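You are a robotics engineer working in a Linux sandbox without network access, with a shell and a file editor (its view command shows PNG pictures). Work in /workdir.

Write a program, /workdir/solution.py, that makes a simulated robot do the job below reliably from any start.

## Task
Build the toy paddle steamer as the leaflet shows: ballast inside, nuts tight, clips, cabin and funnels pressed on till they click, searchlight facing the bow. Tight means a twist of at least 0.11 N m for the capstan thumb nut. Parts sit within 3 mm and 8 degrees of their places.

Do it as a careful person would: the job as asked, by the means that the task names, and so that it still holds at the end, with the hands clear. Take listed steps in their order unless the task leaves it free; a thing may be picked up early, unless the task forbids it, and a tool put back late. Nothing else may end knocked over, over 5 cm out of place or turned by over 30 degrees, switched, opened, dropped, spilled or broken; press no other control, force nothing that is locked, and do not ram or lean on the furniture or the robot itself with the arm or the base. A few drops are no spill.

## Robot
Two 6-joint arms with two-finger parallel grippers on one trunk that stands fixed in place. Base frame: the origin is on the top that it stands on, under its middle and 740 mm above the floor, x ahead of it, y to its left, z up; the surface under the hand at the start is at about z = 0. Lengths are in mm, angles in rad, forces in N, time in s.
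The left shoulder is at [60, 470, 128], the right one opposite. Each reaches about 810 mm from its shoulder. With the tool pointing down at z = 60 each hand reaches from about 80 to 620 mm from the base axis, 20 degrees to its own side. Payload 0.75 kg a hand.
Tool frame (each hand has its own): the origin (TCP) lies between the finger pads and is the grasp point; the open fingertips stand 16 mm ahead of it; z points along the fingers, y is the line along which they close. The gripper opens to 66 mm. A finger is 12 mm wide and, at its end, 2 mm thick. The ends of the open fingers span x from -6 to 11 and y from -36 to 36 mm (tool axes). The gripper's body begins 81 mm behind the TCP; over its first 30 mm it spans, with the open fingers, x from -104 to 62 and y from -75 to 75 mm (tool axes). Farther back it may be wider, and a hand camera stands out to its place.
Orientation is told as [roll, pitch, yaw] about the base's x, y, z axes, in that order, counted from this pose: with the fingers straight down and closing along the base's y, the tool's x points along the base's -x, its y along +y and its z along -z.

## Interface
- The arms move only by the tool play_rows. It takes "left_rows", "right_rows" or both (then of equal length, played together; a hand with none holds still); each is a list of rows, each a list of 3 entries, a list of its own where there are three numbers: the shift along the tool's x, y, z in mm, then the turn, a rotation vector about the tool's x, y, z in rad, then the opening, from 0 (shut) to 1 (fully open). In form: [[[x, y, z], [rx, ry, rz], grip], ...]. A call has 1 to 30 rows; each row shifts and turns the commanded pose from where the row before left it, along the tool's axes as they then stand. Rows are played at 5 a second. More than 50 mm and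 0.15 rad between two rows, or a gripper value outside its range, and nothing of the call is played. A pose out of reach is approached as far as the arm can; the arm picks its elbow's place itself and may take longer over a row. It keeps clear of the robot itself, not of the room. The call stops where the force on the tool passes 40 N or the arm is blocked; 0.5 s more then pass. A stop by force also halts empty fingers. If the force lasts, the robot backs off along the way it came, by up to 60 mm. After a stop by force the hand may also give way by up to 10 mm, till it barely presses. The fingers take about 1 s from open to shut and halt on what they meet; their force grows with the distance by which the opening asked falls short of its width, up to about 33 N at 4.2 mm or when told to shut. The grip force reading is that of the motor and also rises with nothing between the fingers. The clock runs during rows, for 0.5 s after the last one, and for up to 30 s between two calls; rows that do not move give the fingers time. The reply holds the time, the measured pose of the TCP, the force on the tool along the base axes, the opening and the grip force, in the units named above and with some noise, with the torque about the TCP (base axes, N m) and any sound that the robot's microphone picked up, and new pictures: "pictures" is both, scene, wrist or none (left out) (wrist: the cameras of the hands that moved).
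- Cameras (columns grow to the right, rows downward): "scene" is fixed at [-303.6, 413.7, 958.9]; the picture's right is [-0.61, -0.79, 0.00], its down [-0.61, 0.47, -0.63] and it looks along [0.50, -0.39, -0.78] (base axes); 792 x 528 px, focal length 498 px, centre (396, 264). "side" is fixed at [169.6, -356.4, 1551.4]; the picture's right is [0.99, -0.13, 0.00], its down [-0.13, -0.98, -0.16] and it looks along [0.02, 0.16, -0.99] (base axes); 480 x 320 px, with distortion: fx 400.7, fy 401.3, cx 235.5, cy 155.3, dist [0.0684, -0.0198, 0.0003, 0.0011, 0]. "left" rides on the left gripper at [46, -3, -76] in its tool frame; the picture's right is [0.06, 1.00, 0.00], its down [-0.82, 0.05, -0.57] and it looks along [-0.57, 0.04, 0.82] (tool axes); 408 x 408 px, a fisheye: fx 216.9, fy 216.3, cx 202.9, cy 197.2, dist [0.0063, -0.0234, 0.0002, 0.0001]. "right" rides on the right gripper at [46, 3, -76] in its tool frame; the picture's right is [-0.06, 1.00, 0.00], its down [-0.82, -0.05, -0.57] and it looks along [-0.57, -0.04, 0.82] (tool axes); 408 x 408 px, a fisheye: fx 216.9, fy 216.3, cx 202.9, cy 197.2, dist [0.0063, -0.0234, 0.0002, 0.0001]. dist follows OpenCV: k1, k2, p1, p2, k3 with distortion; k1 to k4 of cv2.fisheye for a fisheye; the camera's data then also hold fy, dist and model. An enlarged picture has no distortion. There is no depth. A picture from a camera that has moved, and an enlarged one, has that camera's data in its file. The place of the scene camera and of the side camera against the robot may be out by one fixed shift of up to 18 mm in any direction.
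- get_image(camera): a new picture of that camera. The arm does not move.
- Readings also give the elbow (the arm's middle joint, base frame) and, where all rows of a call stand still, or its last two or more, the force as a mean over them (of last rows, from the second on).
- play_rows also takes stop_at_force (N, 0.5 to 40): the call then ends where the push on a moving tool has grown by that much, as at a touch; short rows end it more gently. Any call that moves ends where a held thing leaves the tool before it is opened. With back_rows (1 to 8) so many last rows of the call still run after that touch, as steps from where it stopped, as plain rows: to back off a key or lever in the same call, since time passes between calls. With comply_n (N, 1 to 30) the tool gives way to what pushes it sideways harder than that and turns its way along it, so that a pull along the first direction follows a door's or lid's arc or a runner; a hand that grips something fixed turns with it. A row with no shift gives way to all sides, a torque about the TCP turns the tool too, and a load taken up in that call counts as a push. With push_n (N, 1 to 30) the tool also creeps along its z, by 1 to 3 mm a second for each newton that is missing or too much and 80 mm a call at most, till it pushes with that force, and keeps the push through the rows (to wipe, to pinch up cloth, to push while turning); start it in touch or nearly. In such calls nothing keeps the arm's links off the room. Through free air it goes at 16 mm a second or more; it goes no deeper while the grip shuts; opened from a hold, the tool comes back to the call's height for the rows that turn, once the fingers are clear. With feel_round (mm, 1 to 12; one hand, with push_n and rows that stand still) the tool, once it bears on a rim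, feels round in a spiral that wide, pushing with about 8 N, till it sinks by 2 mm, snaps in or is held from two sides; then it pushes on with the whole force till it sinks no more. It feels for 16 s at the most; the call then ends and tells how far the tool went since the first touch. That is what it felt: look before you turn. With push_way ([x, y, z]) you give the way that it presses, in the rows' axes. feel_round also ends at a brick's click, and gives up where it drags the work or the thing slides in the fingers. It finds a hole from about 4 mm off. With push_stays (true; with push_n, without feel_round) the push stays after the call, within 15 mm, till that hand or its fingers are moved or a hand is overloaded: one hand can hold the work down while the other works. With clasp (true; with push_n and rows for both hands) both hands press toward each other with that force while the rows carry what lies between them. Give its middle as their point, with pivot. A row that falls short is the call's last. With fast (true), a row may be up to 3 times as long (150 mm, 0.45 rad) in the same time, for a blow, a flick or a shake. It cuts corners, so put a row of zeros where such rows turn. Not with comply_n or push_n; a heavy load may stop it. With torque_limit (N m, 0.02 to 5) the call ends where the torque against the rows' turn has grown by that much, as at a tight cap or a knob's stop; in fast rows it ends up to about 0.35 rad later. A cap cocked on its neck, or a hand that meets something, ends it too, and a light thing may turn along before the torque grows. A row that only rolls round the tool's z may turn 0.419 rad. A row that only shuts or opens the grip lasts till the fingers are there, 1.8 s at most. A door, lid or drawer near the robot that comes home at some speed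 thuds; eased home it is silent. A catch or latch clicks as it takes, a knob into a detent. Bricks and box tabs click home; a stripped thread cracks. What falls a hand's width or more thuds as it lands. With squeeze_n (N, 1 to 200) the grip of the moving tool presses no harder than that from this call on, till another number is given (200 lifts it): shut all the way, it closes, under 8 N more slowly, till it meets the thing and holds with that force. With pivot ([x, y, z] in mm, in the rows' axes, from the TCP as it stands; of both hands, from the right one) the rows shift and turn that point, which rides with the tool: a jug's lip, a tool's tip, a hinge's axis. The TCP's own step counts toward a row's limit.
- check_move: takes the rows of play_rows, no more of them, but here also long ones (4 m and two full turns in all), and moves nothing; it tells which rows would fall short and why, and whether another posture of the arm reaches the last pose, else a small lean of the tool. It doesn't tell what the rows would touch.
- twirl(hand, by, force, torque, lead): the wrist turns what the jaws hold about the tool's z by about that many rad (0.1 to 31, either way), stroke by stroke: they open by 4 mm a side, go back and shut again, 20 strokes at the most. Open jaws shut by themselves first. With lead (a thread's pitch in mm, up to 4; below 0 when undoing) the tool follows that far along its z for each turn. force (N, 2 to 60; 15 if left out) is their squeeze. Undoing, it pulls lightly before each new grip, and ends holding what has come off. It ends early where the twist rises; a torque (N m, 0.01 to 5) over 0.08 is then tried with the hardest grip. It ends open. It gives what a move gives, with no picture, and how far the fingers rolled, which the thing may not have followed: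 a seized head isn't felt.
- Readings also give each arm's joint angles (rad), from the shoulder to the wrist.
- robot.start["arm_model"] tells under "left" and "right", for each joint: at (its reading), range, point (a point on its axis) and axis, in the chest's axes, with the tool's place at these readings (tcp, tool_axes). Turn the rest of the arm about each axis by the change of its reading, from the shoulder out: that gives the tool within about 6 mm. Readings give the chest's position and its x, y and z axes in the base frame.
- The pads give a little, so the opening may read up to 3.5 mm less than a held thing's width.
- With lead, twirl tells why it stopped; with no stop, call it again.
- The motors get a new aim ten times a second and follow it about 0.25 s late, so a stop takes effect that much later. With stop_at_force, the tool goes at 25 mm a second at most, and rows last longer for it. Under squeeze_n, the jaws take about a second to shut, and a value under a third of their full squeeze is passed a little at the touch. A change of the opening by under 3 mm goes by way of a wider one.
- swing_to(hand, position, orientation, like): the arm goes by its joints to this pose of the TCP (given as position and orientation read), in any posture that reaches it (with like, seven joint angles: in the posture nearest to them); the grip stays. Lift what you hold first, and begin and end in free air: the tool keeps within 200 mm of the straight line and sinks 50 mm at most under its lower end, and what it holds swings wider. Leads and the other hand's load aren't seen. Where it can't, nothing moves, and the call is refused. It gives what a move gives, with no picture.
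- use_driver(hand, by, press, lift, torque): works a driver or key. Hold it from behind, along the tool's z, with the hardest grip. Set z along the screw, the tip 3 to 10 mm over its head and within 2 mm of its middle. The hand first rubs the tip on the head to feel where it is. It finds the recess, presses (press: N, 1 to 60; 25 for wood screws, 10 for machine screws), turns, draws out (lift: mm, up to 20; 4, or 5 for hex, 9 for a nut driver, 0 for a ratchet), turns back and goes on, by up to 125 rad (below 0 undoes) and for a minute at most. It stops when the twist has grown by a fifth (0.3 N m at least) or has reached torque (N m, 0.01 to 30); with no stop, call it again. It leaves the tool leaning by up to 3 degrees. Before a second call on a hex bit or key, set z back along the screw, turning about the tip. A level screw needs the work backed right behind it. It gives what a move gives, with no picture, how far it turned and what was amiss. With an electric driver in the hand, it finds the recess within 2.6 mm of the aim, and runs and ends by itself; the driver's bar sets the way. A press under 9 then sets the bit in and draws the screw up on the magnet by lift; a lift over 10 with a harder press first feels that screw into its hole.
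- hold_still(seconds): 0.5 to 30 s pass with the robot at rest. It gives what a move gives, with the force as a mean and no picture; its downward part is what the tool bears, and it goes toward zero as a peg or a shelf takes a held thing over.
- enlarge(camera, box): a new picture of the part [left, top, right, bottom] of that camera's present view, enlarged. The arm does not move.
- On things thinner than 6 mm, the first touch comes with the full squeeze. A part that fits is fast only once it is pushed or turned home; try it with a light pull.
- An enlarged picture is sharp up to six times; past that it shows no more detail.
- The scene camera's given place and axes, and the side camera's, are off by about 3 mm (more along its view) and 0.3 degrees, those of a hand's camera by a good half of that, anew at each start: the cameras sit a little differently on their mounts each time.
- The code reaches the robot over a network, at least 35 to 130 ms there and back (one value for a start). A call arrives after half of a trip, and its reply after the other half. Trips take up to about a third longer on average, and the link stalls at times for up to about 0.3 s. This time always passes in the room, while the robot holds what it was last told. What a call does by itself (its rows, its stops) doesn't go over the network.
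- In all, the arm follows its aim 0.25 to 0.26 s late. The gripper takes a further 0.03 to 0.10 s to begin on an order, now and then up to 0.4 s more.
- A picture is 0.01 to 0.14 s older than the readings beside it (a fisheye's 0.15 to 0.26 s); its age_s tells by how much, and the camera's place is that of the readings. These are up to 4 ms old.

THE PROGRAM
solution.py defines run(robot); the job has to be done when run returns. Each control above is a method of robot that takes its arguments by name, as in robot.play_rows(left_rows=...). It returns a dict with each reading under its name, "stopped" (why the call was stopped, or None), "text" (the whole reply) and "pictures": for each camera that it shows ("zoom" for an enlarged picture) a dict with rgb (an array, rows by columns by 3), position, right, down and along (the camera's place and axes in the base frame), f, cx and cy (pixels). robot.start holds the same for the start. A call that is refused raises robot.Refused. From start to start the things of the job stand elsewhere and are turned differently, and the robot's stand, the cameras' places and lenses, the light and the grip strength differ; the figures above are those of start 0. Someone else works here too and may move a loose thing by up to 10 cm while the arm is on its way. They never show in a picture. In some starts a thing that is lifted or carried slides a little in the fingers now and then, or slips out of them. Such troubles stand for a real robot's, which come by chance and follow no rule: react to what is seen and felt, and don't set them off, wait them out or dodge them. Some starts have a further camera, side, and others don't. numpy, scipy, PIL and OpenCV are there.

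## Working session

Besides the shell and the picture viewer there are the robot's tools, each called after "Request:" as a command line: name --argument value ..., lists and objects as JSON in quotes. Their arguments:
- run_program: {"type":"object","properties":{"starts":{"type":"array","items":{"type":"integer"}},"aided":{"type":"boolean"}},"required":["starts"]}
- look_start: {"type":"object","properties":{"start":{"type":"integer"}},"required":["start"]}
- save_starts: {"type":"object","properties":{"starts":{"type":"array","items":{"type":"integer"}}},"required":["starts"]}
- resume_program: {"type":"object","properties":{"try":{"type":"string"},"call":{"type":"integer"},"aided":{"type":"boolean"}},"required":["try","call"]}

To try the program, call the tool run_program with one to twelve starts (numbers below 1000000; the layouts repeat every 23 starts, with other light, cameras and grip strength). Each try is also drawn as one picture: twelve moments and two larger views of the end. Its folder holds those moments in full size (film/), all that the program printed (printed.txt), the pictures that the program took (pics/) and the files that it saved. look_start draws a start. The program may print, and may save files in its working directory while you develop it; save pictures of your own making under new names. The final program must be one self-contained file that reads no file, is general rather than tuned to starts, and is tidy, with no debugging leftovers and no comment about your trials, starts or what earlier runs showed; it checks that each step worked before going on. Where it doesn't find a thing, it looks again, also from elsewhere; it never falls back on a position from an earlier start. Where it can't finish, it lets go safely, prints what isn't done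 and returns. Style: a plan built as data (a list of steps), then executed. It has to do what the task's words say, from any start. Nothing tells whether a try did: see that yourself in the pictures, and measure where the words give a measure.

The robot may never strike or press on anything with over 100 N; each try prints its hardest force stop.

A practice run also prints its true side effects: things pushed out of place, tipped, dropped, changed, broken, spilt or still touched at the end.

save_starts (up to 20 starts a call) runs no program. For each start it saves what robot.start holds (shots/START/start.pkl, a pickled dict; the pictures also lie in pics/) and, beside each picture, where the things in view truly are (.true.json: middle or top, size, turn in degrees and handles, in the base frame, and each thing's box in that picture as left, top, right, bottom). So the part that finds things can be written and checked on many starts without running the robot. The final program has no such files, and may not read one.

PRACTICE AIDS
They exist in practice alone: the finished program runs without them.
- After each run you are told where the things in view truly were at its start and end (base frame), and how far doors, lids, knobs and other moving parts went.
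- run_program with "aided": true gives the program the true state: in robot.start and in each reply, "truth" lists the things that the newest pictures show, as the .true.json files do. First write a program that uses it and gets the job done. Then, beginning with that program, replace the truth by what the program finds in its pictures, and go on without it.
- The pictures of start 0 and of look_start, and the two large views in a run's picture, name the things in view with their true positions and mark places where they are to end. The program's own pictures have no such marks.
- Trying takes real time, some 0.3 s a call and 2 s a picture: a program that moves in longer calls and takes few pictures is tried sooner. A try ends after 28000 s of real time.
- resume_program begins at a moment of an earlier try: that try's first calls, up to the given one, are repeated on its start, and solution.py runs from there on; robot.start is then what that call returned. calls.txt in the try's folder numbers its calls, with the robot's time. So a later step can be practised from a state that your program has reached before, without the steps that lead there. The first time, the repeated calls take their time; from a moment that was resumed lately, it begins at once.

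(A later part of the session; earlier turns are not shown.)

Request:
run_program --starts '[97,98,99,100,101,102,103,104,105,106,107,108]'

```text
start 97: the program ran to its end; ended at 1568 s after 1025 calls; force stops 0; side effects: none; picture: runs/047_start97/film.png
truly, at the start (base frame, mm): toy boat hull middle [325.0, -25.0, 29.0], turned -90.0 degrees; ballast weight middle [337.0, 271.0, 12.0], turned -88.0 degrees; paddle wheel middle [48.0, 215.0, 29.0], turned -88.0 degrees; boat deck middle [425.0, 330.0, 15.0], turned -88.0 degrees; life ring middle [250.0, -267.0, 15.0], turned -90.0 degrees; life ring middle [250.0, -331.0, 15.0], turned -90.0 degrees; wheelhouse middle [466.0, -120.0, 14.0], turned -164.0 degrees; wheelhouse roof middle [626.0, -360.0, 11.0], turned 108.0 degrees; searchlight middle [288.0, -435.0, 20.0], turned 83.0 degrees; funnel crown middle [361.0, -528.0, 7.0], turned -90.0 degrees; funnel crown middle [462.0, -63.0, 7.0], turned -66.0 degrees; mast middle [390.0, -459.0, 56.0], turned -90.0 degrees; lookout basket middle [638.0, -267.0, 7.0], turned -85.0 degrees; pennant middle [268.0, -544.0, 9.0], turned -163.0 degrees; bearing clip middle [430.0, 81.0, 8.0], turned -21.0 degrees; bearing clip middle [189.0, 50.0, 8.0], turned 112.0 degrees
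truly, at the end (base frame, mm): toy boat hull middle [326.0, -12.0, 29.0], turned -94.0 degrees; ballast weight middle [325.0, -28.0, 16.0], turned 86.0 degrees; paddle wheel middle [335.0, 122.0, 36.0], turned -94.0 degrees; boat deck middle [323.0, -51.0, 51.0], turned -94.0 degrees; life ring middle [366.0, 55.0, 48.0], turned 103.0 degrees; life ring middle [297.0, 61.0, 48.0], turned 86.0 degrees; wheelhouse middle [328.0, 7.0, 92.0], turned -5.0 degrees; wheelhouse roof middle [329.0, 7.0, 111.0], turned -95.0 degrees; searchlight middle [329.0, 7.0, 127.0], turned -95.0 degrees; funnel crown middle [340.0, -59.0, 151.0], turned -70.0 degrees; funnel crown middle [305.0, -57.0, 151.0], turned -117.0 degrees; mast middle [314.0, -157.0, 96.0], turned -35.0 degrees; lookout basket middle [315.0, -157.0, 101.0], turned -91.0 degrees; pennant middle [315.0, -145.0, 134.0], turned -95.0 degrees; bearing clip middle [382.0, 119.0, 40.0], turned 88.0 degrees; bearing clip middle [289.0, 126.0, 40.0], turned -92.0 degrees
done; unheard 0 snaps 6 pops 1
cpu 93 mem 259

start 98: the program ran to its end; ended at 1918 s after 1174 calls; force stops 0; side effects: none; picture: runs/047_start98/film.png
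truly, at the start (base frame, mm): toy boat hull middle [325.0, 25.0, 29.0], turned -90.0 degrees; ballast weight middle [176.0, 140.0, 8.0], turned -60.0 degrees; paddle wheel middle [264.0, 437.0, 33.0], turned 88.0 degrees; boat deck middle [440.0, 363.0, 15.0], turned -90.0 degrees; life ring middle [250.0, -217.0, 15.0], turned -90.0 degrees; life ring middle [250.0, -281.0, 15.0], turned -90.0 degrees; wheelhouse middle [453.0, -505.0, 14.0], turned -32.0 degrees; wheelhouse roof middle [391.0, -334.0, 15.0], turned 5.0 degrees; searchlight middle [267.0, -387.0, 20.0], turned 132.0 degrees; funnel crown middle [71.0, -201.0, 7.0], turned -84.0 degrees; funnel crown middle [227.0, 8.0, 7.0], turned -119.0 degrees; mast middle [390.0, -409.0, 56.0], turned -90.0 degrees; lookout basket middle [118.0, -322.0, 7.0], turned -89.0 degrees; pennant middle [578.0, -249.0, 9.0], turned -13.0 degrees; bearing clip middle [355.0, 320.0, 12.0], turned -178.0 degrees; bearing clip middle [411.0, 188.0, 8.0], turned 53.0 degrees
truly, at the end (base frame, mm): toy boat hull middle [327.0, 34.0, 29.0], turned -97.0 degrees; ballast weight middle [326.0, 18.0, 16.0], turned -97.0 degrees; paddle wheel middle [345.0, 167.0, 36.0], turned 83.0 degrees; boat deck middle [322.0, -5.0, 51.0], turned -97.0 degrees; life ring middle [301.0, 108.0, 48.0], turned 151.0 degrees; life ring middle [370.0, 99.0, 48.0], turned 111.0 degrees; wheelhouse middle [330.0, 52.0, 92.0], turned -98.0 degrees; wheelhouse roof middle [330.0, 52.0, 111.0], turned 172.0 degrees; searchlight middle [330.0, 52.0, 127.0], turned -98.0 degrees; funnel crown middle [338.0, -14.0, 151.0], turned -91.0 degrees; funnel crown middle [304.0, -10.0, 151.0], turned -121.0 degrees; mast middle [308.0, -111.0, 96.0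], turned -37.0 degrees; lookout basket middle [308.0, -111.0, 101.0], turned 143.0 degrees; pennant middle [310.0, -99.0, 134.0], turned -99.0 degrees; bearing clip middle [391.0, 162.0, 40.0], turned -96.0 degrees; bearing clip middle [298.0, 174.0, 40.0], turned -95.0 degrees
done; unheard 0 snaps 7 pops 2
cpu 139 mem 245

start 99: the program ran to its end; ended at 1756 s after 1118 calls; force stops 0; side effects: none; picture: runs/047_start99/film.png
truly, at the start (base frame, mm): toy boat hull middle [255.0, -77.0, 29.0], turned 80.0 degrees; ballast weight middle [381.0, 59.0, 8.0], turned 78.0 degrees; paddle wheel middle [287.0, 338.0, 33.0], turned -90.0 degrees; boat deck middle [440.0, 263.0, 15.0], turned -90.0 degrees; life ring middle [250.0, -317.0, 15.0], turned -90.0 degrees; life ring middle [250.0, -381.0, 15.0], turned -90.0 degrees; wheelhouse middle [588.0, -336.0, 14.0], turned -43.0 degrees; wheelhouse roof middle [568.0, -483.0, 11.0], turned -146.0 degrees; searchlight middle [482.0, -491.0, 20.0], turned -84.0 degrees; funnel crown middle [377.0, -63.0, 7.0], turned -110.0 degrees; funnel crown middle [305.0, -425.0, 11.0], turned 5.0 degrees; mast middle [390.0, -509.0, 56.0], turned -90.0 degrees; lookout basket middle [335.0, -331.0, 11.0], turned 158.0 degrees; pennant middle [220.0, -443.0, 14.0], turned 16.0 degrees; bearing clip middle [130.0, 203.0, 8.0], turned -45.0 degrees; bearing clip middle [458.0, 47.0, 8.0], turned -46.0 degrees
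truly, at the end (base frame, mm): toy boat hull middle [242.0, -75.0, 29.0], turned 76.0 degrees; ballast weight middle [246.0, -60.0, 16.0], turned -105.0 degrees; paddle wheel middle [209.0, -206.0, 36.0], turned -104.0 degrees; boat deck middle [252.0, -38.0, 51.0], turned 75.0 degrees; life ring middle [258.0, -152.0, 48.0], turned -49.0 degrees; life ring middle [191.0, -134.0, 48.0], turned -32.0 degrees; wheelhouse middle [237.0, -92.0, 92.0], turned -105.0 degrees; wheelhouse roof middle [237.0, -92.0, 111.0], turned -15.0 degrees; searchlight middle [236.0, -91.0, 127.0], turned 73.0 degrees; funnel crown middle [237.0, -27.0, 151.0], turned -126.0 degrees; funnel crown middle [270.0, -35.0, 151.0], turned 38.0 degrees; mast middle [279.0, 66.0, 96.0], turned -7.0 degrees; lookout basket middle [279.0, 65.0, 101.0], turned 92.0 degrees; pennant middle [276.0, 54.0, 134.0], turned 75.0 degrees; bearing clip middle [254.0, -217.0, 40.0], turned 76.0 degrees; bearing clip middle [163.0, -194.0, 40.0], turned -104.0 degrees
done; unheard 0 snaps 7 pops 2
cpu 91 mem 254

start 100: the program ran to its end; ended at 2095 s after 1294 calls; force stops 0; side effects: none; picture: runs/047_start100/film.png
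truly, at the start (base frame, mm): toy boat hull middle [318.0, -130.0, 29.0], turned -156.0 degrees; ballast weight middle [382.0, 59.0, 8.0], turned -63.0 degrees; paddle wheel middle [223.0, 62.0, 29.0], turned -132.0 degrees; boat deck middle [440.0, 263.0, 15.0], turned -90.0 degrees; life ring middle [250.0, -317.0, 15.0], turned -90.0 degrees; life ring middle [250.0, -381.0, 15.0], turned -90.0 degrees; wheelhouse middle [161.0, -616.0, 14.0], turned -166.0 degrees; wheelhouse roof middle [554.0, -372.0, 11.0], turned 97.0 degrees; searchlight middle [321.0, -656.0, 16.0], turned 142.0 degrees; funnel crown middle [249.0, -511.0, 11.0], turned 129.0 degrees; funnel crown middle [631.0, -410.0, 7.0], turned -80.0 degrees; mast middle [390.0, -509.0, 56.0], turned -90.0 degrees; lookout basket middle [221.0, -596.0, 7.0], turned 78.0 degrees; pennant middle [138.0, -357.0, 9.0], turned 12.0 degrees; bearing clip middle [67.0, 265.0, 8.0], turned 58.0 degrees; bearing clip middle [259.0, 344.0, 12.0], turned 45.0 degrees
truly, at the end (base frame, mm): toy boat hull middle [316.0, -114.0, 29.0], turned -155.0 degrees; ballast weight middle [301.0, -120.0, 16.0], turned -155.0 degrees; paddle wheel middle [438.0, -58.0, 36.0], turned 25.0 degrees; boat deck middle [280.0, -130.0, 51.0], turned -156.0 degrees; life ring middle [365.0, -53.0, 48.0], turned -111.0 degrees; life ring middle [394.0, -116.0, 48.0], turned -88.0 degrees; wheelhouse middle [333.0, -106.0, 92.0], turned 115.0 degrees; wheelhouse roof middle [332.0, -106.0, 111.0], turned 25.0 degrees; searchlight middle [332.0, -106.0, 127.0], turned -156.0 degrees; funnel crown middle [267.0, -117.0, 151.0], turned -73.0 degrees; funnel crown middle [281.0, -148.0, 151.0], turned -13.0 degrees; mast middle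 [183.0, -174.0, 96.0], turned 54.0 degrees; lookout basket middle [183.0, -174.0, 101.0], turned -133.0 degrees; pennant middle [194.0, -169.0, 134.0], turned -157.0 degrees; bearing clip middle [419.0, -15.0, 40.0], turned -157.0 degrees; bearing clip middle [458.0, -101.0, 40.0], turned 24.0 degrees
done; unheard 0 snaps 5 pops 0
cpu 116 mem 277

start 101: the program ran to its end; ended at 1603 s after 976 calls; force stops 0; side effects: none; picture: runs/047_start101/film.png
truly, at the start (base frame, mm): toy boat hull middle [325.0, 75.0, 29.0], turned -90.0 degrees; ballast weight middle [540.0, 363.0, 8.0], turned -121.0 degrees; paddle wheel middle [324.0, 502.0, 33.0], turned -7.0 degrees; boat deck middle [440.0, 413.0, 15.0], turned -90.0 degrees; life ring middle [250.0, -167.0, 15.0], turned -90.0 degrees; life ring middle [250.0, -231.0, 15.0], turned -90.0 degrees; wheelhouse middle [594.0, -342.0, 14.0], turned -76.0 degrees; wheelhouse roof middle [241.0, -302.0, 15.0], turned -17.0 degrees; searchlight middle [225.0, -89.0, 16.0], turned -133.0 degrees; funnel crown middle [228.0, 64.0, 7.0], turned 138.0 degrees; funnel crown middle [485.0, -239.0, 11.0], turned 128.0 degrees; mast middle [390.0, -359.0, 56.0], turned -90.0 degrees; lookout basket middle [145.0, -59.0, 7.0], turned -75.0 degrees; pennant middle [151.0, -210.0, 9.0], turned -178.0 degrees; bearing clip middle [185.0, 165.0, 8.0], turned 171.0 degrees; bearing clip middle [341.0, 397.0, 12.0], turned -80.0 degrees
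truly, at the end (base frame, mm): toy boat hull middle [311.0, 72.0, 29.0], turned -88.0 degrees; ballast weight middle [311.0, 58.0, 16.0], turned -87.0 degrees; paddle wheel middle [306.0, 207.0, 36.0], turned -88.0 degrees; boat deck middle [313.0, 33.0, 51.0], turned -87.0 degrees; life ring middle [342.0, 143.0, 48.0], turned 47.0 degrees; life ring middle [273.0, 140.0, 48.0], turned 136.0 degrees; wheelhouse middle [310.0, 90.0, 92.0], turned 93.0 degrees; wheelhouse roof middle [311.0, 91.0, 111.0], turned -177.0 degrees; searchlight middle [310.0, 91.0, 127.0], turned -86.0 degrees; funnel crown middle [330.0, 27.0, 151.0], turned 57.0 degrees; funnel crown middle [296.0, 25.0, 151.0], turned 160.0 degrees; mast middle [317.0, -74.0, 96.0], turned -34.0 degrees; lookout basket middle [318.0, -74.0, 101.0], turned 5.0 degrees; pennant middle [317.0, -62.0, 134.0], turned -89.0 degrees; bearing clip middle [352.0, 209.0, 40.0], turned -86.0 degrees; bearing clip middle [258.0, 205.0, 40.0], turned -88.0 degrees
done; unheard 0 snaps 6 pops 1
cpu 98 mem 278

start 102: the program ran to its end; ended at 2110 s after 1339 calls; force stops 0; side effects: none; picture: runs/047_start102/film.png
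truly, at the start (base frame, mm): toy boat hull middle [311.0, -31.0, 29.0], turned 84.0 degrees; ballast weight middle [453.0, 9.0, 8.0], turned 14.0 degrees; paddle wheel middle [289.0, 493.0, 29.0], turned 12.0 degrees; boat deck middle [429.0, 318.0, 15.0], turned -91.0 degrees; life ring middle [250.0, -267.0, 15.0], turned -90.0 degrees; life ring middle [250.0, -331.0, 15.0], turned -90.0 degrees; wheelhouse middle [676.0, -291.0, 14.0], turned 29.0 degrees; wheelhouse roof middle [446.0, -425.0, 15.0], turned -6.0 degrees; searchlight middle [479.0, -95.0, 16.0], turned 86.0 degrees; funnel crown middle [170.0, -333.0, 7.0], turned -178.0 degrees; funnel crown middle [159.0, -251.0, 7.0], turned -167.0 degrees; mast middle [390.0, -459.0, 56.0], turned -90.0 degrees; lookout basket middle [326.0, -295.0, 11.0], turned 145.0 degrees; pennant middle [330.0, -443.0, 13.0], turned -75.0 degrees; bearing clip middle [225.0, 230.0, 12.0], turned -1.0 degrees; bearing clip middle [439.0, 60.0, 8.0], turned 1.0 degrees
truly, at the end (base frame, mm): toy boat hull middle [315.0, -27.0, 29.0], turned 74.0 degrees; ballast weight middle [319.0, -12.0, 16.0], turned 75.0 degrees; paddle wheel middle [279.0, -156.0, 36.0], turned 75.0 degrees; boat deck middle [326.0, 11.0, 51.0], turned 74.0 degrees; life ring middle [263.0, -85.0, 48.0], turned -62.0 degrees; life ring middle [330.0, -104.0, 48.0], turned -59.0 degrees; wheelhouse middle [310.0, -44.0, 92.0], turned 74.0 degrees; wheelhouse roof middle [310.0, -43.0, 111.0], turned 74.0 degrees; searchlight middle [311.0, -43.0, 127.0], turned 72.0 degrees; funnel crown middle [344.0, 12.0, 151.0], turned -97.0 degrees; funnel crown middle [312.0, 22.0, 151.0], turned 172.0 degrees; mast middle [355.0, 114.0, 96.0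], turned 11.0 degrees; lookout basket middle [355.0, 114.0, 101.0], turned 115.0 degrees; pennant middle [352.0, 102.0, 134.0], turned 74.0 degrees; bearing clip middle [324.0, -169.0, 40.0], turned -107.0 degrees; bearing clip middle [234.0, -144.0, 40.0], turned -106.0 degrees
done; unheard 0 snaps 8 pops 3
cpu 118 mem 277

start 103: the program ran to its end; ended at 1811 s after 1130 calls; force stops 0; side effects: none; picture: runs/047_start103/film.png
truly, at the start (base frame, mm): toy boat hull middle [317.0, -85.0, 29.0], turned -92.0 degrees; ballast weight middle [430.0, -40.0, 8.0], turned -87.0 degrees; paddle wheel middle [173.0, 337.0, 29.0], turned -69.0 degrees; boat deck middle [440.0, 263.0, 15.0], turned -90.0 degrees; life ring middle [250.0, -317.0, 15.0], turned -90.0 degrees; life ring middle [250.0, -381.0, 15.0], turned -90.0 degrees; wheelhouse middle [356.0, -611.0, 14.0], turned 108.0 degrees; wheelhouse roof middle [597.0, -502.0, 11.0], turned 79.0 degrees; searchlight middle [587.0, -328.0, 16.0], turned -149.0 degrees; funnel crown middle [292.0, -384.0, 11.0], turned -113.0 degrees; funnel crown middle [169.0, -178.0, 7.0], turned 45.0 degrees; mast middle [390.0, -509.0, 56.0], turned -90.0 degrees; lookout basket middle [277.0, -516.0, 11.0], turned 109.0 degrees; pennant middle [175.0, -362.0, 9.0], turned 89.0 degrees; bearing clip middle [151.0, 139.0, 8.0], turned -134.0 degrees; bearing clip middle [487.0, 29.0, 8.0], turned 129.0 degrees
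truly, at the end (base frame, mm): toy boat hull middle [308.0, -68.0, 29.0], turned -95.0 degrees; ballast weight middle [306.0, -82.0, 16.0], turned 85.0 degrees; paddle wheel middle [320.0, 67.0, 36.0], turned 85.0 degrees; boat deck middle [304.0, -107.0, 51.0], turned -95.0 degrees; life ring middle [279.0, 5.0, 48.0], turned -73.0 degrees; life ring middle [348.0, -1.0, 48.0], turned 18.0 degrees; wheelhouse middle [308.0, -50.0, 92.0], turned 175.0 degrees; wheelhouse roof middle [308.0, -50.0, 111.0], turned -95.0 degrees; searchlight middle [308.0, -51.0, 127.0], turned -95.0 degrees; funnel crown middle [286.0, -112.0, 151.0], turned -72.0 degrees; funnel crown middle [320.0, -115.0, 151.0], turned 32.0 degrees; mast middle [295.0, -213.0, 96.0], turned -35.0 degrees; lookout basket middle [295.0, -213.0, 101.0], turned -159.0 degrees; pennant middle [296.0, -201.0, 134.0], turned -96.0 degrees; bearing clip middle [366.0, 62.0, 40.0], turned -94.0 degrees; bearing clip middle [273.0, 71.0, 40.0], turned 85.0 degrees
done; unheard 0 snaps 5 pops 0
cpu 124 mem 239

start 104: the program ran to its end; ended at 2128 s after 1335 calls; force stops 0; side effects: none; picture: runs/047_start104/film.png
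truly, at the start (base frame, mm): toy boat hull middle [316.0, 88.0, 29.0], turned -91.0 degrees; ballast weight middle [168.0, 67.0, 8.0], turned 84.0 degrees; paddle wheel middle [115.0, 181.0, 29.0], turned 77.0 degrees; boat deck middle [440.0, 413.0, 15.0], turned -90.0 degrees; life ring middle [250.0, -167.0, 15.0], turned -90.0 degrees; life ring middle [250.0, -231.0, 15.0], turned -90.0 degrees; wheelhouse middle [670.0, -279.0, 14.0], turned -99.0 degrees; wheelhouse roof middle [435.0, -306.0, 15.0], turned -91.0 degrees; searchlight middle [317.0, -382.0, 20.0], turned 60.0 degrees; funnel crown middle [408.0, 74.0, 7.0], turned -67.0 degrees; funnel crown middle [162.0, -26.0, 7.0], turned -43.0 degrees; mast middle [390.0, -359.0, 56.0], turned -90.0 degrees; lookout basket middle [129.0, -154.0, 7.0], turned 146.0 degrees; pennant middle [418.0, -81.0, 9.0], turned 113.0 degrees; bearing clip middle [171.0, 350.0, 8.0], turned 11.0 degrees; bearing clip middle [479.0, 113.0, 8.0], turned -169.0 degrees
truly, at the end (base frame, mm): toy boat hull middle [321.0, 87.0, 29.0], turned -93.0 degrees; ballast weight middle [321.0, 72.0, 16.0], turned 87.0 degrees; paddle wheel middle [328.0, 222.0, 36.0], turned 87.0 degrees; boat deck middle [320.0, 48.0, 51.0], turned -93.0 degrees; life ring middle [360.0, 155.0, 48.0], turned 67.0 degrees; life ring middle [290.0, 158.0, 48.0], turned 109.0 degrees; wheelhouse middle [323.0, 105.0, 92.0], turned 177.0 degrees; wheelhouse roof middle [324.0, 105.0, 111.0], turned -93.0 degrees; searchlight middle [323.0, 104.0, 127.0], turned -93.0 degrees; funnel crown middle [302.0, 41.0, 151.0], turned -56.0 degrees; funnel crown middle [336.0, 40.0, 151.0], turned -43.0 degrees; mast middle [314.0, -59.0, 96.0],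 turned -32.0 degrees; lookout basket middle [314.0, -59.0, 101.0], turned 55.0 degrees; pennant middle [315.0, -47.0, 134.0], turned -94.0 degrees; bearing clip middle [281.0, 225.0, 40.0], turned 87.0 degrees; bearing clip middle [375.0, 220.0, 40.0], turned -90.0 degrees
done; unheard 0 snaps 9 pops 4
cpu 87 mem 269

start 105: the program ran to its end; ended at 2619 s after 1614 calls; force stops 0; side effects: none; picture: runs/047_start105/film.png
truly, at the start (base frame, mm): toy boat hull middle [334.0, 94.0, 29.0], turned 1.0 degrees; ballast weight middle [169.0, 265.0, 8.0], turned 64.0 degrees; paddle wheel middle [232.0, 498.0, 33.0], turned -60.0 degrees; boat deck middle [429.0, 431.0, 15.0], turned -88.0 degrees; life ring middle [250.0, -167.0, 15.0], turned -90.0 degrees; life ring middle [250.0, -231.0, 15.0], turned -90.0 degrees; wheelhouse middle [417.0, -283.0, 18.0], turned 163.0 degrees; wheelhouse roof middle [564.0, -293.0, 11.0], turned 165.0 degrees; searchlight middle [540.0, -390.0, 16.0], turned 169.0 degrees; funnel crown middle [343.0, -258.0, 11.0], turned 137.0 degrees; funnel crown middle [473.0, -172.0, 11.0], turned 134.0 degrees; mast middle [390.0, -359.0, 56.0], turned -90.0 degrees; lookout basket middle [318.0, -114.0, 7.0], turned 143.0 degrees; pennant middle [105.0, -131.0, 9.0], turned -46.0 degrees; bearing clip middle [294.0, 393.0, 12.0], turned 55.0 degrees; bearing clip middle [611.0, 334.0, 8.0], turned 122.0 degrees
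truly, at the end (base frame, mm): toy boat hull middle [306.0, 84.0, 29.0], turned 3.0 degrees; ballast weight middle [320.0, 85.0, 16.0], turned -177.0 degrees; paddle wheel middle [171.0, 77.0, 36.0], turned 3.0 degrees; boat deck middle [345.0, 86.0, 51.0], turned 3.0 degrees; life ring middle [234.0, 115.0, 48.0], turned 117.0 degrees; life ring middle [238.0, 45.0, 48.0], turned 120.0 degrees; wheelhouse middle [287.0, 83.0, 92.0], turned -87.0 degrees; wheelhouse roof middle [287.0, 83.0, 111.0], turned 93.0 degrees; searchlight middle [287.0, 82.0, 127.0], turned 3.0 degrees; funnel crown middle [351.0, 103.0, 151.0], turned -19.0 degrees; funnel crown middle [353.0, 69.0, 151.0], turned 131.0 degrees; mast middle [452.0, 92.0, 96.0], turned -163.0 degrees; lookout basket middle [452.0, 92.0, 101.0], turned -175.0 degrees; pennant middle [439.0, 92.0, 134.0], turned 2.0 degrees; bearing clip middle [169.0, 124.0, 40.0], turned 3.0 degrees; bearing clip middle [173.0, 30.0, 40.0], turned 3.0 degrees
done; unheard 0 snaps 6 pops 1
cpu 144 mem 248

start 106: the program ran to its end; ended at 1912 s after 1236 calls; force stops 0; side effects: none; picture: runs/047_start106/film.png
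truly, at the start (base frame, mm): toy boat hull middle [317.0, -65.0, 29.0], turned -87.0 degrees; ballast weight middle [455.0, 11.0, 8.0], turned 22.0 degrees; paddle wheel middle [307.0, 274.0, 33.0], turned 5.0 degrees; boat deck middle [440.0, 263.0, 15.0], turned -90.0 degrees; life ring middle [250.0, -317.0, 15.0], turned -90.0 degrees; life ring middle [250.0, -381.0, 15.0], turned -90.0 degrees; wheelhouse middle [605.0, -344.0, 14.0], turned 159.0 degrees; wheelhouse roof middle [175.0, -558.0, 11.0], turned -107.0 degrees; searchlight middle [247.0, -435.0, 20.0], turned 141.0 degrees; funnel crown middle [115.0, -36.0, 7.0], turned -20.0 degrees; funnel crown middle [328.0, -457.0, 13.0], turned -155.0 degrees; mast middle [390.0, -509.0, 56.0], turned -90.0 degrees; lookout basket middle [138.0, -275.0, 7.0], turned -76.0 degrees; pennant middle [290.0, -592.0, 9.0], turned -57.0 degrees; bearing clip middle [207.0, 218.0, 11.0], turned 37.0 degrees; bearing clip middle [326.0, 463.0, 8.0], turned -4.0 degrees
truly, at the end (base frame, mm): toy boat hull middle [309.0, -60.0, 29.0], turned -89.0 degrees; ballast weight middle [309.0, -75.0, 16.0], turned 91.0 degrees; paddle wheel middle [306.0, 75.0, 36.0], turned -89.0 degrees; boat deck middle [310.0, -100.0, 51.0], turned -89.0 degrees; life ring middle [272.0, 8.0, 48.0], turned -44.0 degrees; life ring middle [342.0, 10.0, 48.0], turned 172.0 degrees; wheelhouse middle [308.0, -43.0, 92.0], turned -89.0 degrees; wheelhouse roof middle [308.0, -43.0, 111.0], turned -179.0 degrees; searchlight middle [307.0, -43.0, 127.0], turned -90.0 degrees; funnel crown middle [327.0, -106.0, 151.0], turned 38.0 degrees; funnel crown middle [293.0, -108.0, 151.0], turned -66.0 degrees; mast middle [312.0, -207.0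, 96.0], turned -29.0 degrees; lookout basket middle [312.0, -207.0, 101.0], turned -157.0 degrees; pennant middle [312.0, -195.0, 134.0], turned -90.0 degrees; bearing clip middle [259.0, 74.0, 40.0], turned -89.0 degrees; bearing clip middle [353.0, 76.0, 40.0], turned 91.0 degrees
done; unheard 0 snaps 6 pops 1
cpu 97 mem 283

start 107: the program ran to its end; ended at 1788 s after 1119 calls; force stops 0; side effects: none; picture: runs/047_start107/film.png
truly, at the start (base frame, mm): toy boat hull middle [327.0, 86.0, 29.0], turned -89.0 degrees; ballast weight middle [350.0, 358.0, 12.0], turned -90.0 degrees; paddle wheel middle [41.0, 290.0, 29.0], turned 141.0 degrees; boat deck middle [440.0, 413.0, 15.0], turned -90.0 degrees; life ring middle [250.0, -167.0, 15.0], turned -90.0 degrees; life ring middle [250.0, -231.0, 15.0], turned -90.0 degrees; wheelhouse middle [339.0, -431.0, 14.0], turned -103.0 degrees; wheelhouse roof middle [628.0, -214.0, 11.0], turned -35.0 degrees; searchlight middle [307.0, -181.0, 20.0], turned -35.0 degrees; funnel crown middle [513.0, -453.0, 7.0], turned 64.0 degrees; funnel crown middle [173.0, -389.0, 7.0], turned 167.0 degrees; mast middle [390.0, -359.0, 56.0], turned -90.0 degrees; lookout basket middle [135.0, -250.0, 7.0], turned -147.0 degrees; pennant middle [463.0, -359.0, 13.0], turned 119.0 degrees; bearing clip middle [191.0, 135.0, 8.0], turned 53.0 degrees; bearing clip middle [432.0, 140.0, 8.0], turned -170.0 degrees
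truly, at the end (base frame, mm): toy boat hull middle [321.0, 88.0, 29.0], turned -90.0 degrees; ballast weight middle [321.0, 73.0, 16.0], turned -90.0 degrees; paddle wheel middle [320.0, 223.0, 36.0], turned 90.0 degrees; boat deck middle [320.0, 49.0, 51.0], turned -90.0 degrees; life ring middle [355.0, 158.0, 48.0], turned 62.0 degrees; life ring middle [285.0, 158.0, 48.0], turned 57.0 degrees; wheelhouse middle [321.0, 106.0, 92.0], turned 90.0 degrees; wheelhouse roof middle [321.0, 105.0, 111.0], turned -90.0 degrees; searchlight middle [321.0, 105.0, 127.0], turned -89.0 degrees; funnel crown middle [337.0, 42.0, 151.0], turned 128.0 degrees; funnel crown middle [303.0, 43.0, 151.0], turned -7.0 degrees; mast middle [321.0, -58.0, 96.0], turned -35.0 degrees; lookout basket middle [320.0, -58.0, 101.0], turned -9.0 degrees; pennant middle [321.0, -46.0, 134.0], turned -91.0 degrees; bearing clip middle [273.0, 223.0, 40.0], turned 92.0 degrees; bearing clip middle [367.0, 223.0, 40.0], turned -88.0 degrees
done; unheard 0 snaps 8 pops 3
cpu 96 mem 243

start 108: the program ran to its end; ended at 1689 s after 1069 calls; force stops 0; side effects: none; picture: runs/047_start108/film.png
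truly, at the start (base frame, mm): toy boat hull middle [285.0, 56.0, 29.0], turned -90.0 degrees; ballast weight middle [302.0, 412.0, 12.0], turned 94.0 degrees; paddle wheel middle [100.0, 214.0, 29.0], turned 129.0 degrees; boat deck middle [390.0, 413.0, 15.0], turned -90.0 degrees; life ring middle [200.0, -167.0, 15.0], turned -90.0 degrees; life ring middle [200.0, -231.0, 15.0], turned -90.0 degrees; wheelhouse middle [423.0, 88.0, 14.0], turned 11.0 degrees; wheelhouse roof middle [466.0, -459.0, 11.0], turned -179.0 degrees; searchlight middle [234.0, -378.0, 20.0], turned -28.0 degrees; funnel crown middle [372.0, -323.0, 11.0], turned 172.0 degrees; funnel crown middle [373.0, -75.0, 7.0], turned 120.0 degrees; mast middle [340.0, -359.0, 56.0], turned -90.0 degrees; lookout basket middle [307.0, -370.0, 11.0], turned 85.0 degrees; pennant middle [315.0, -327.0, 13.0], turned 169.0 degrees; bearing clip middle [192.0, 227.0, 8.0], turned -132.0 degrees; bearing clip middle [270.0, 500.0, 12.0], turned 91.0 degrees
truly, at the end (base frame, mm): toy boat hull middle [293.0, 60.0, 29.0], turned -91.0 degrees; ballast weight middle [293.0, 45.0, 16.0], turned 89.0 degrees; paddle wheel middle [295.0, 194.0, 36.0], turned 89.0 degrees; boat deck middle [292.0, 21.0, 51.0], turned -91.0 degrees; life ring middle [329.0, 129.0, 48.0], turned 43.0 degrees; life ring middle [260.0, 130.0, 48.0], turned 120.0 degrees; wheelhouse middle [294.0, 78.0, 92.0], turned -1.0 degrees; wheelhouse roof middle [294.0, 79.0, 111.0], turned -91.0 degrees; searchlight middle [294.0, 79.0, 127.0], turned -93.0 degrees; funnel crown middle [276.0, 14.0, 151.0], turned -39.0 degrees; funnel crown middle [309.0, 13.0, 151.0], turned 22.0 degrees; mast middle [290.0, -87.0, 96.0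], turned -62.0 degrees; lookout basket middle [290.0, -86.0, 101.0], turned 88.0 degrees; pennant middle [291.0, -74.0, 134.0], turned -95.0 degrees; bearing clip middle [342.0, 194.0, 40.0], turned -89.0 degrees; bearing clip middle [248.0, 195.0, 40.0], turned 91.0 degrees
done; unheard 0 snaps 6 pops 1
cpu 100 mem 249
```

```bash
cd /workdir; cat dev/k11.py | head -40; ls runs | tail -14; grep -h "trouble" runs/047_start*/log.txt | cut -c1-150 | head -30; grep -c STOPPED runs/047_start*/log.txt
```

```text
import sys,os
exec(open('/workdir/dev/lg.py').read().split("if __name__")[0]); exec("def pic(path):"+open('/workdir/dev/lg.py').read().split("def pic(path):")[1])
def log(tag,**kw):
    if tag=='plan' and (kw['cost']>9): OUT.append(f"{kw['name'][:5]}:{kw['side'][0]}{kw['cost']:.0f}"+(f"/{kw['lean']:.0f}" if kw['lean'] else '')+('>' if kw['relay'] is not None else '')+f"@{kw['at'][0]:.0f},{kw['at'][1]:.0f}")
for f in sys.argv[1:]:
    OUT=[]
    for k,step in enumerate(PLAN):
        if not os.path.exists(f'/workdir/runs/{f}/state{k}.pkl'): continue
        job=restored(f,k);B=job.bench;n=len(TABLE)-len(B.bare);B.bare=np.pad(B.bare,((n,0),(0,0)));B.clutter=np.pad(B.clutter,((n,0),(0,0)),"edge")
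        try: job.plan(step,job.bench.likeliest(step.name))
        except Exception as e: OUT.append('FAIL '+step.name+repr(e)[:30])
    print(f,*OUT,flush=True)
045_start95
046_start95
047_start100
047_start101
047_start102
047_start103
047_start104
047_start105
047_start106
047_start107
047_start108
047_start97
047_start98
047_start99
#404 t1626 c1023 trouble what=Missing('the mast is not where it was')
#289 t1130 c695 trouble what=Missing('the wheelhouse is not where it was')
#44 t203 c93 trouble what=Missing('the paddle wheel is not where it was')
#103 t422 c237 trouble what=Missing('the deck is not where it was')
#444 t1953 c1212 trouble what=Missing('the pennant is not where it was')
#479 t2065 c1293 trouble what=Trouble('the pennant does not sit')
#426 t1803 c1096 trouble what=Trouble('the funnel does not go on')
#516 t2094 c1291 trouble what=Trouble('the funnel does not go on')
#84 t350 c193 trouble what=Missing('the clip is not where it was')
#122 t533 c294 trouble what=Missing('the clip is not where it was')
#162 t671 c386 trouble what=Lost('the deck slipped out of the fingers')
#306 t1256 c776 trouble what=Missing('the wheelhouse is not where it was')
#188 t750 c460 trouble what=Missing('the nut is not where it was')
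runs/047_start100/log.txt:0
runs/047_start101/log.txt:0
runs/047_start102/log.txt:0
runs/047_start103/log.txt:0
runs/047_start104/log.txt:1
runs/047_start105/log.txt:0
runs/047_start106/log.txt:1
runs/047_start107/log.txt:0
runs/047_start108/log.txt:1
runs/047_start97/log.txt:0
runs/047_start98/log.txt:0
runs/047_start99/log.txt:0
```

```bash
cd /workdir; python3 dev/st.py 047 step=screw,tighten,nut | head -40; ls runs/047_start105
```

```text
calls.txt
film
film.png
log.pkl
log.txt
pics
printed.txt
solution.py
start.pkl
state0.pkl
state1.pkl
state10.pkl
state11.pkl
state12.pkl
state13.pkl
state14.pkl
state15.pkl
state16.pkl
state17.pkl
state18.pkl
state19.pkl
state2.pkl
state20.pkl
state21.pkl
state3.pkl
state4.pkl
state5.pkl
state6.pkl
state7.pkl
state8.pkl
state9.pkl
trace.pkl
```

```bash
cd /workdir; grep -h STOPPED runs/047_start*/log.txt | cut -c1-220; grep -H " tight " runs/047_start*/log.txt | cut -c1-220; cat src/j_plan.py
```

```text
   STOPPED play_rows stopped in row 3 (left hand): the held thing left the tool; the commanded pose is now the measured one [('left_position', [316.0, -17.7, 68.4]), ('left_force', [-2.7, 5.0, 0.0]), ('left_joint angles'
   STOPPED play_rows stopped in row 6 (left hand): the held thing left the tool; the commanded pose is now the measured one [('left_position', [437.9, 271.2, 61.2]), ('left_force', [-2.3, 0.2, -0.8]), ('left_joint angles
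   STOPPED play_rows stopped in row 16 (left hand): the held thing left the tool; the commanded pose is now the measured one [('left_position', [288.2, -42.1, 72.8]), ('left_force', [2.0, -5.0, 2.2]), ('left_joint angles
runs/047_start100/log.txt:#245 t1010 c609 tight friction=0.03 stroke=8 twists=[0.34,0.39,0.42] z=74.52
runs/047_start100/log.txt:#290 t1269 c783 tight friction=0.05 stroke=7 twists=[-0.04,0.02,-0.04,-0.01,-0.05,-0.01,0.05,0.1,0.15,0.21,0.2,0.19] z=72.74
runs/047_start101/log.txt:#181 t722 c432 tight friction=0.06 stroke=7 twists=[-0.01,-0.06,-0.02,-0.02,-0.01,0.02,0.09,0.02,0.13,0.17,0.27,0.24] z=75.21
runs/047_start101/log.txt:#220 t954 c585 tight friction=0.04 stroke=7 twists=[0.0,0.01,-0.04,-0.0,-0.03,-0.03,0.02,0.01,0.05,0.2,0.23,0.25] z=76.51
runs/047_start102/log.txt:#278 t1102 c692 tight friction=0.05 stroke=8 twists=[0.36,0.41,0.41] z=76.07
runs/047_start102/log.txt:#317 t1305 c833 tight friction=0.03 stroke=7 twists=[0.01,0.01,0.04,-0.03,-0.01,-0.0,0.03,0.07,0.13,0.21,0.23,0.25] z=76.1
runs/047_start103/log.txt:#233 t1033 c601 tight friction=0.04 stroke=7 twists=[0.04,-0.03,-0.03,0.0,-0.01,0.02,0.01,0.16,0.21,0.12,0.04,0.29] z=72.84
runs/047_start103/log.txt:#281 t1290 c781 tight friction=0.05 stroke=8 twists=[0.13,0.26,0.29,0.24] z=72.98
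runs/047_start104/log.txt:#188 t777 c477 tight friction=0.01 stroke=8 twists=[0.05,0.0,0.1,0.03,0.04,0.04,0.03,0.06,0.08,0.16,0.18,0.23] z=75.24
runs/047_start104/log.txt:#229 t1003 c633 tight friction=0.03 stroke=7 twists=[0.02,0.01,0.05,0.02,0.02,0.08,0.06,0.08,0.13,0.18,0.21,0.2] z=73.67
runs/047_start105/log.txt:#208 t873 c521 tight friction=0.06 stroke=8 twists=[0.29,0.32,0.24] z=74.9
runs/047_start105/log.txt:#289 t1311 c782 tight friction=0.03 stroke=7 twists=[-0.01,0.02,-0.01,0.04,-0.03,0.01,0.02,0.06,0.03,0.17,0.26,0.23] z=73.56
runs/047_start106/log.txt:#272 t1118 c694 tight friction=0.03 stroke=7 twists=[-0.0,0.01,0.02,-0.01,0.03,0.06,-0.01,0.1,0.08,0.17,0.2,0.28] z=71.26
runs/047_start106/log.txt:#320 t1374 c871 tight friction=0.03 stroke=8 twists=[0.26,0.33,0.38] z=73.41
runs/047_start107/log.txt:#191 t751 c465 tight friction=0.03 stroke=7 twists=[0.0,0.0,-0.02,-0.06,0.05,0.01,0.02,0.1,0.16,0.17,0.23,0.23] z=74.01
runs/047_start107/log.txt:#230 t950 c603 tight friction=0.04 stroke=7 twists=[-0.0,-0.0,-0.01,0.02,-0.0,0.02,-0.01,0.03,0.07,0.16,0.17,0.17] z=76.26
runs/047_start108/log.txt:#194 t794 c482 tight friction=0.04 stroke=7 twists=[-0.05,0.02,-0.0,0.02,-0.02,0.0,0.05,0.1,0.12,0.21,0.21,0.27] z=74.04
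runs/047_start108/log.txt:#235 t1007 c632 tight friction=0.02 stroke=7 twists=[0.02,0.03,0.03,-0.02,0.07,0.02,0.02,0.08,0.07,0.16,0.26,0.24] z=74.78
runs/047_start97/log.txt:#184 t718 c456 tight friction=0.04 stroke=7 twists=[0.03,0.05,0.0,0.02,-0.03,-0.02,0.04,0.12,0.12,0.21,0.27,0.28] z=75.12
runs/047_start97/log.txt:#229 t967 c628 tight friction=0.02 stroke=7 twists=[-0.0,-0.0,-0.01,0.03,0.05,0.04,0.07,0.09,0.17,0.13,0.23,0.29] z=72.01
runs/047_start98/log.txt:#183 t738 c452 tight friction=0.04 stroke=7 twists=[-0.01,-0.05,0.0,0.02,0.02,-0.04,0.07,0.04,0.11,0.21,0.17,0.19] z=75.12
runs/047_start98/log.txt:#277 t1270 c767 tight friction=0.02 stroke=8 twists=[0.31,0.36,0.41] z=75.32
runs/047_start99/log.txt:#191 t801 c502 tight friction=0.03 stroke=8 twists=[0.28,0.36,0.45] z=73.68
runs/047_start99/log.txt:#239 t1059 c674 tight friction=0.04 stroke=8 twists=[0.44,0.42,0.45] z=73.08


# ---------------------------------------------------------------- the leaflet

SEARCH = [(0, 0), (0.9, 0), (-0.9, 0), (0, 0.8), (0, -0.8), (1.7, 0), (-1.7, 0)]   # mm along the tool's x and y
PITCH, THREAD_LENGTH = 1.0, 6.7   # mm that a nut sinks in a turn, and in all
STROKE, LIGHT_STROKES = 2.7, 6    # the wrist turns a nut from minus to plus this many rad, so many times
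SQUEEZE, TIGHT = 22, 0.16         # N on a nut, and the twist to be felt in N m, well over the 0.11 asked for

# Each part goes on an earlier one: its seat in that one's frame, how deep they engage, and how it is made fast.
Step = collections.namedtuple("Step", "label name on seat depth finish")
PLAN = [
    Step("paddle wheel", "paddle wheel", "hull", at(-135.5, 0, 7), 11, "lay"),
    Step("ballast", "ballast", "hull", at(15, 0, 8), 4, "lay"),
    Step("port clip", "clip", "hull", at(-135.5, 47, 31.3), 11.3, "click"),
    Step("starboard clip", "clip", "hull", at(-135.5, -47, 31.3), 11.3, "click"),
    Step("deck", "deck", "hull", at(39, 0, 40), 17.4, "lay"),
    Step("port life ring", "life ring", "deck", at(-109, 35, 4), 11.8, "lay"),
    Step("starboard life ring", "life ring", "deck", at(-109, -35, 4), 11.8, "lay"),
    Step("stern nut", "nut", "hull", at(-68.2, 0, 44), 13.6, "screw"),
    Step("bow nut", "nut", "hull", at(98.3, 0, 44), 13.6, "screw"),
    Step("cabin", "cabin", "deck", at(-28.8, 0, 4), 11, "click"),
    Step("port funnel", "funnel", "cabin", at(36, 17, 34), 12, "click"),
    Step("starboard funnel", "funnel", "cabin", at(36, -17, 34), 12, "click"),
    Step("wheelhouse", "wheelhouse", "cabin", at(-28, 0, 34), 8, "lay"),
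    Step("port crown", "crown", "port funnel", at(z=66), 9, "lay"),
    Step("starboard crown", "crown", "starboard funnel", at(z=66), 9, "lay"),
    Step("roof", "roof", "wheelhouse", at(z=22), 6, "lay"),
    Step("mast", "mast", "deck", at(107, 0, 4), 17, "lay"),
    Step("searchlight", "searchlight", "roof", at(z=11), 10, "lay"),
    Step("basket", "basket", "mast", at(z=50), 54, "lay"),
    Step("pennant", "pennant", "mast", at(z=82), 22, "lay"),
]
LAST_LOOK = [step for step in PLAN if step.name == "searchlight"]   # it turns freely, so it is checked once more


def run(robot):
    job, undone = Builder(robot), PLAN + LAST_LOOK
    try:
        job.survey()
        while undone:
            job.do(undone[0])
            undone.pop(0)
    except Trouble as trouble:
        print(f"Stopped: {trouble}. Not done: {', '.join(dict.fromkeys(step.label for step in undone))}.")
    job.stand_clear()
    if job.unheard > 0:
        print("A snap fit was pressed home without a click being heard.")
```

```bash
cd /workdir; python3 dev/st.py 047 105 | cut -c1-300
```

```text
0 paddle wheel
  105 L0/0 |t4:0.5 (-0.5,2.5,-10) S[0.74 0.4 2.7 1]
1 ballast
  105 L0/0 |t7:0.3 S[0.97 0.1 4.7 6]
2 port clip
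  105 L1/0 L0/0 |t4:0.4 (-2.4,-1.0,-9) e2.0/-2.4 SNAP e0.2/-1.4 p-0.1 S[0.98 1.9 0.3 15] S[0.95 1.2 2.0 8]
3 starboard clip
  105 L22/20> R0/0 R0/0 R0/0 |t9:0.5 (0.1,-0.0,-6) e5.5/-0.1 e0.7/1.0 e0.3/1.1 SNAP e-0.1/0.7 p-0.1 S[1.00 1.7 0.7 13] S[0.96 1.3 3.1 9] S[0.96 0.3 0.4 1]
4 deck
  105 L0/0 st4.3[-0.4,-0.3] |t2:0.4 (0.4,-0.1,-12) p2.7 S[0.80 0.9 -0.8 0]
5 port life ring
  105 R3/20 |t8:0.6 (-2.0,0.8,1) (-1.9,0.4,-3) (0.0,0.0,-4) p2.7 S[0.99 0.8 -0.1 4]
6 starboard life ring
  105 R1/0 |t5:0.1 (-2.0,-0.1,-7) p2.1 S[1.00 0.3 -0.1 1]
7 stern nut
  105 L0/0 |t0:0.3 (-0.8,-0.2,-8) p5.2 T[0.29, 0.32, 0.24] S[0.96 0.6 -0.9 4]
8 bow nut
  105 L0/0 |t3:0.3 (-0.8,-0.7,-2) (-1.5,-1.0,-8) p5.6 T[0.06, 0.03, 0.17, 0.26, 0.23] S[0.97 1.0 -0.3 3]
9 cabin
  105 R9/10> L0/0 |t5:0.3 (0.7,-0.5,-8) e2.9/0.5 e1.4/0.5 e1.4/0.6 e1.2/1.1 SNAP p0.1 S[0.85 0.2 0.6 1]
10 port funnel
  105 R6/30 |t8:0.6 (-1.2,-0.7,-0) (-0.5,-0.7,-4) SNAP POP e0.7/1.9 p0.8 S[0.91 1.9 4.3 5] SNAP again:cabin9>0
11 starboard funnel
  105 R4/20 |t5:0.4 (0.9,-1.2,2) (-1.5,-5.5,1) |t2:0.1 (-1.6,-0.0,-0) (-2.6,0.2,-1) (-2.6,0.9,-1) |t4:0.5 (-1.1,0.1,-1) (-1.7,0.5,-1) (-1.4,0.3,-2) FB |t6:0.6 (-2.0,2.8,-3) (-2.1,4.7,-4) (-2.6,6.2,-4) |t6:0.5 (0.7,-2.6,-5) e7.4/0.6 e7.3/1.0 e7.3/2.2 e7.2/3.0 p7.1 p6.8 |t8:0.5 (1.9,-0.7,1) (-0.4,0.4,
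12 wheelhouse
  105 R2/-20 |t8:0.2 (0.2,0.1,-6) S[0.85 0.2 -0.1 1]
13 port crown
  105 R6/30 |t5:0.4 (0.4,-1.0,-8) S[0.96 0.3 -1.1 1]
14 starboard crown
  105 R5/-30 |t3:0.5 (-2.0,0.1,-6) S[0.94 0.3 -2.3 1]
15 roof
  105 R7/30 |t3:0.5 (1.0,0.0,-4) S[0.98 0.5 1.6 0]
16 mast
  105 R8/40 R8/40 |t6:0.6 (-2.3,0.1,-0) (-2.5,0.5,-4) p3.4 p0.1 S[0.96 2.5 0.2 2]
17 searchlight
  105 R2/20 R2/20 |t2:0.0 (-1.4,-0.3,-8) S[0.94 1.0 -1.5 0]
18 basket
  105 L3/-20 |t8:0.7 (1.3,-0.5,-14) p-0.3 S[0.81 1.1 1.7 5]
19 pennant
  105 L5/-20 |t0:0.1 (-1.0,0.1,-14) p1.5 S[0.96 0.7 -3.9 1]
20
  105 S[0.94 1.1 -1.4 0]
21
  105 
```

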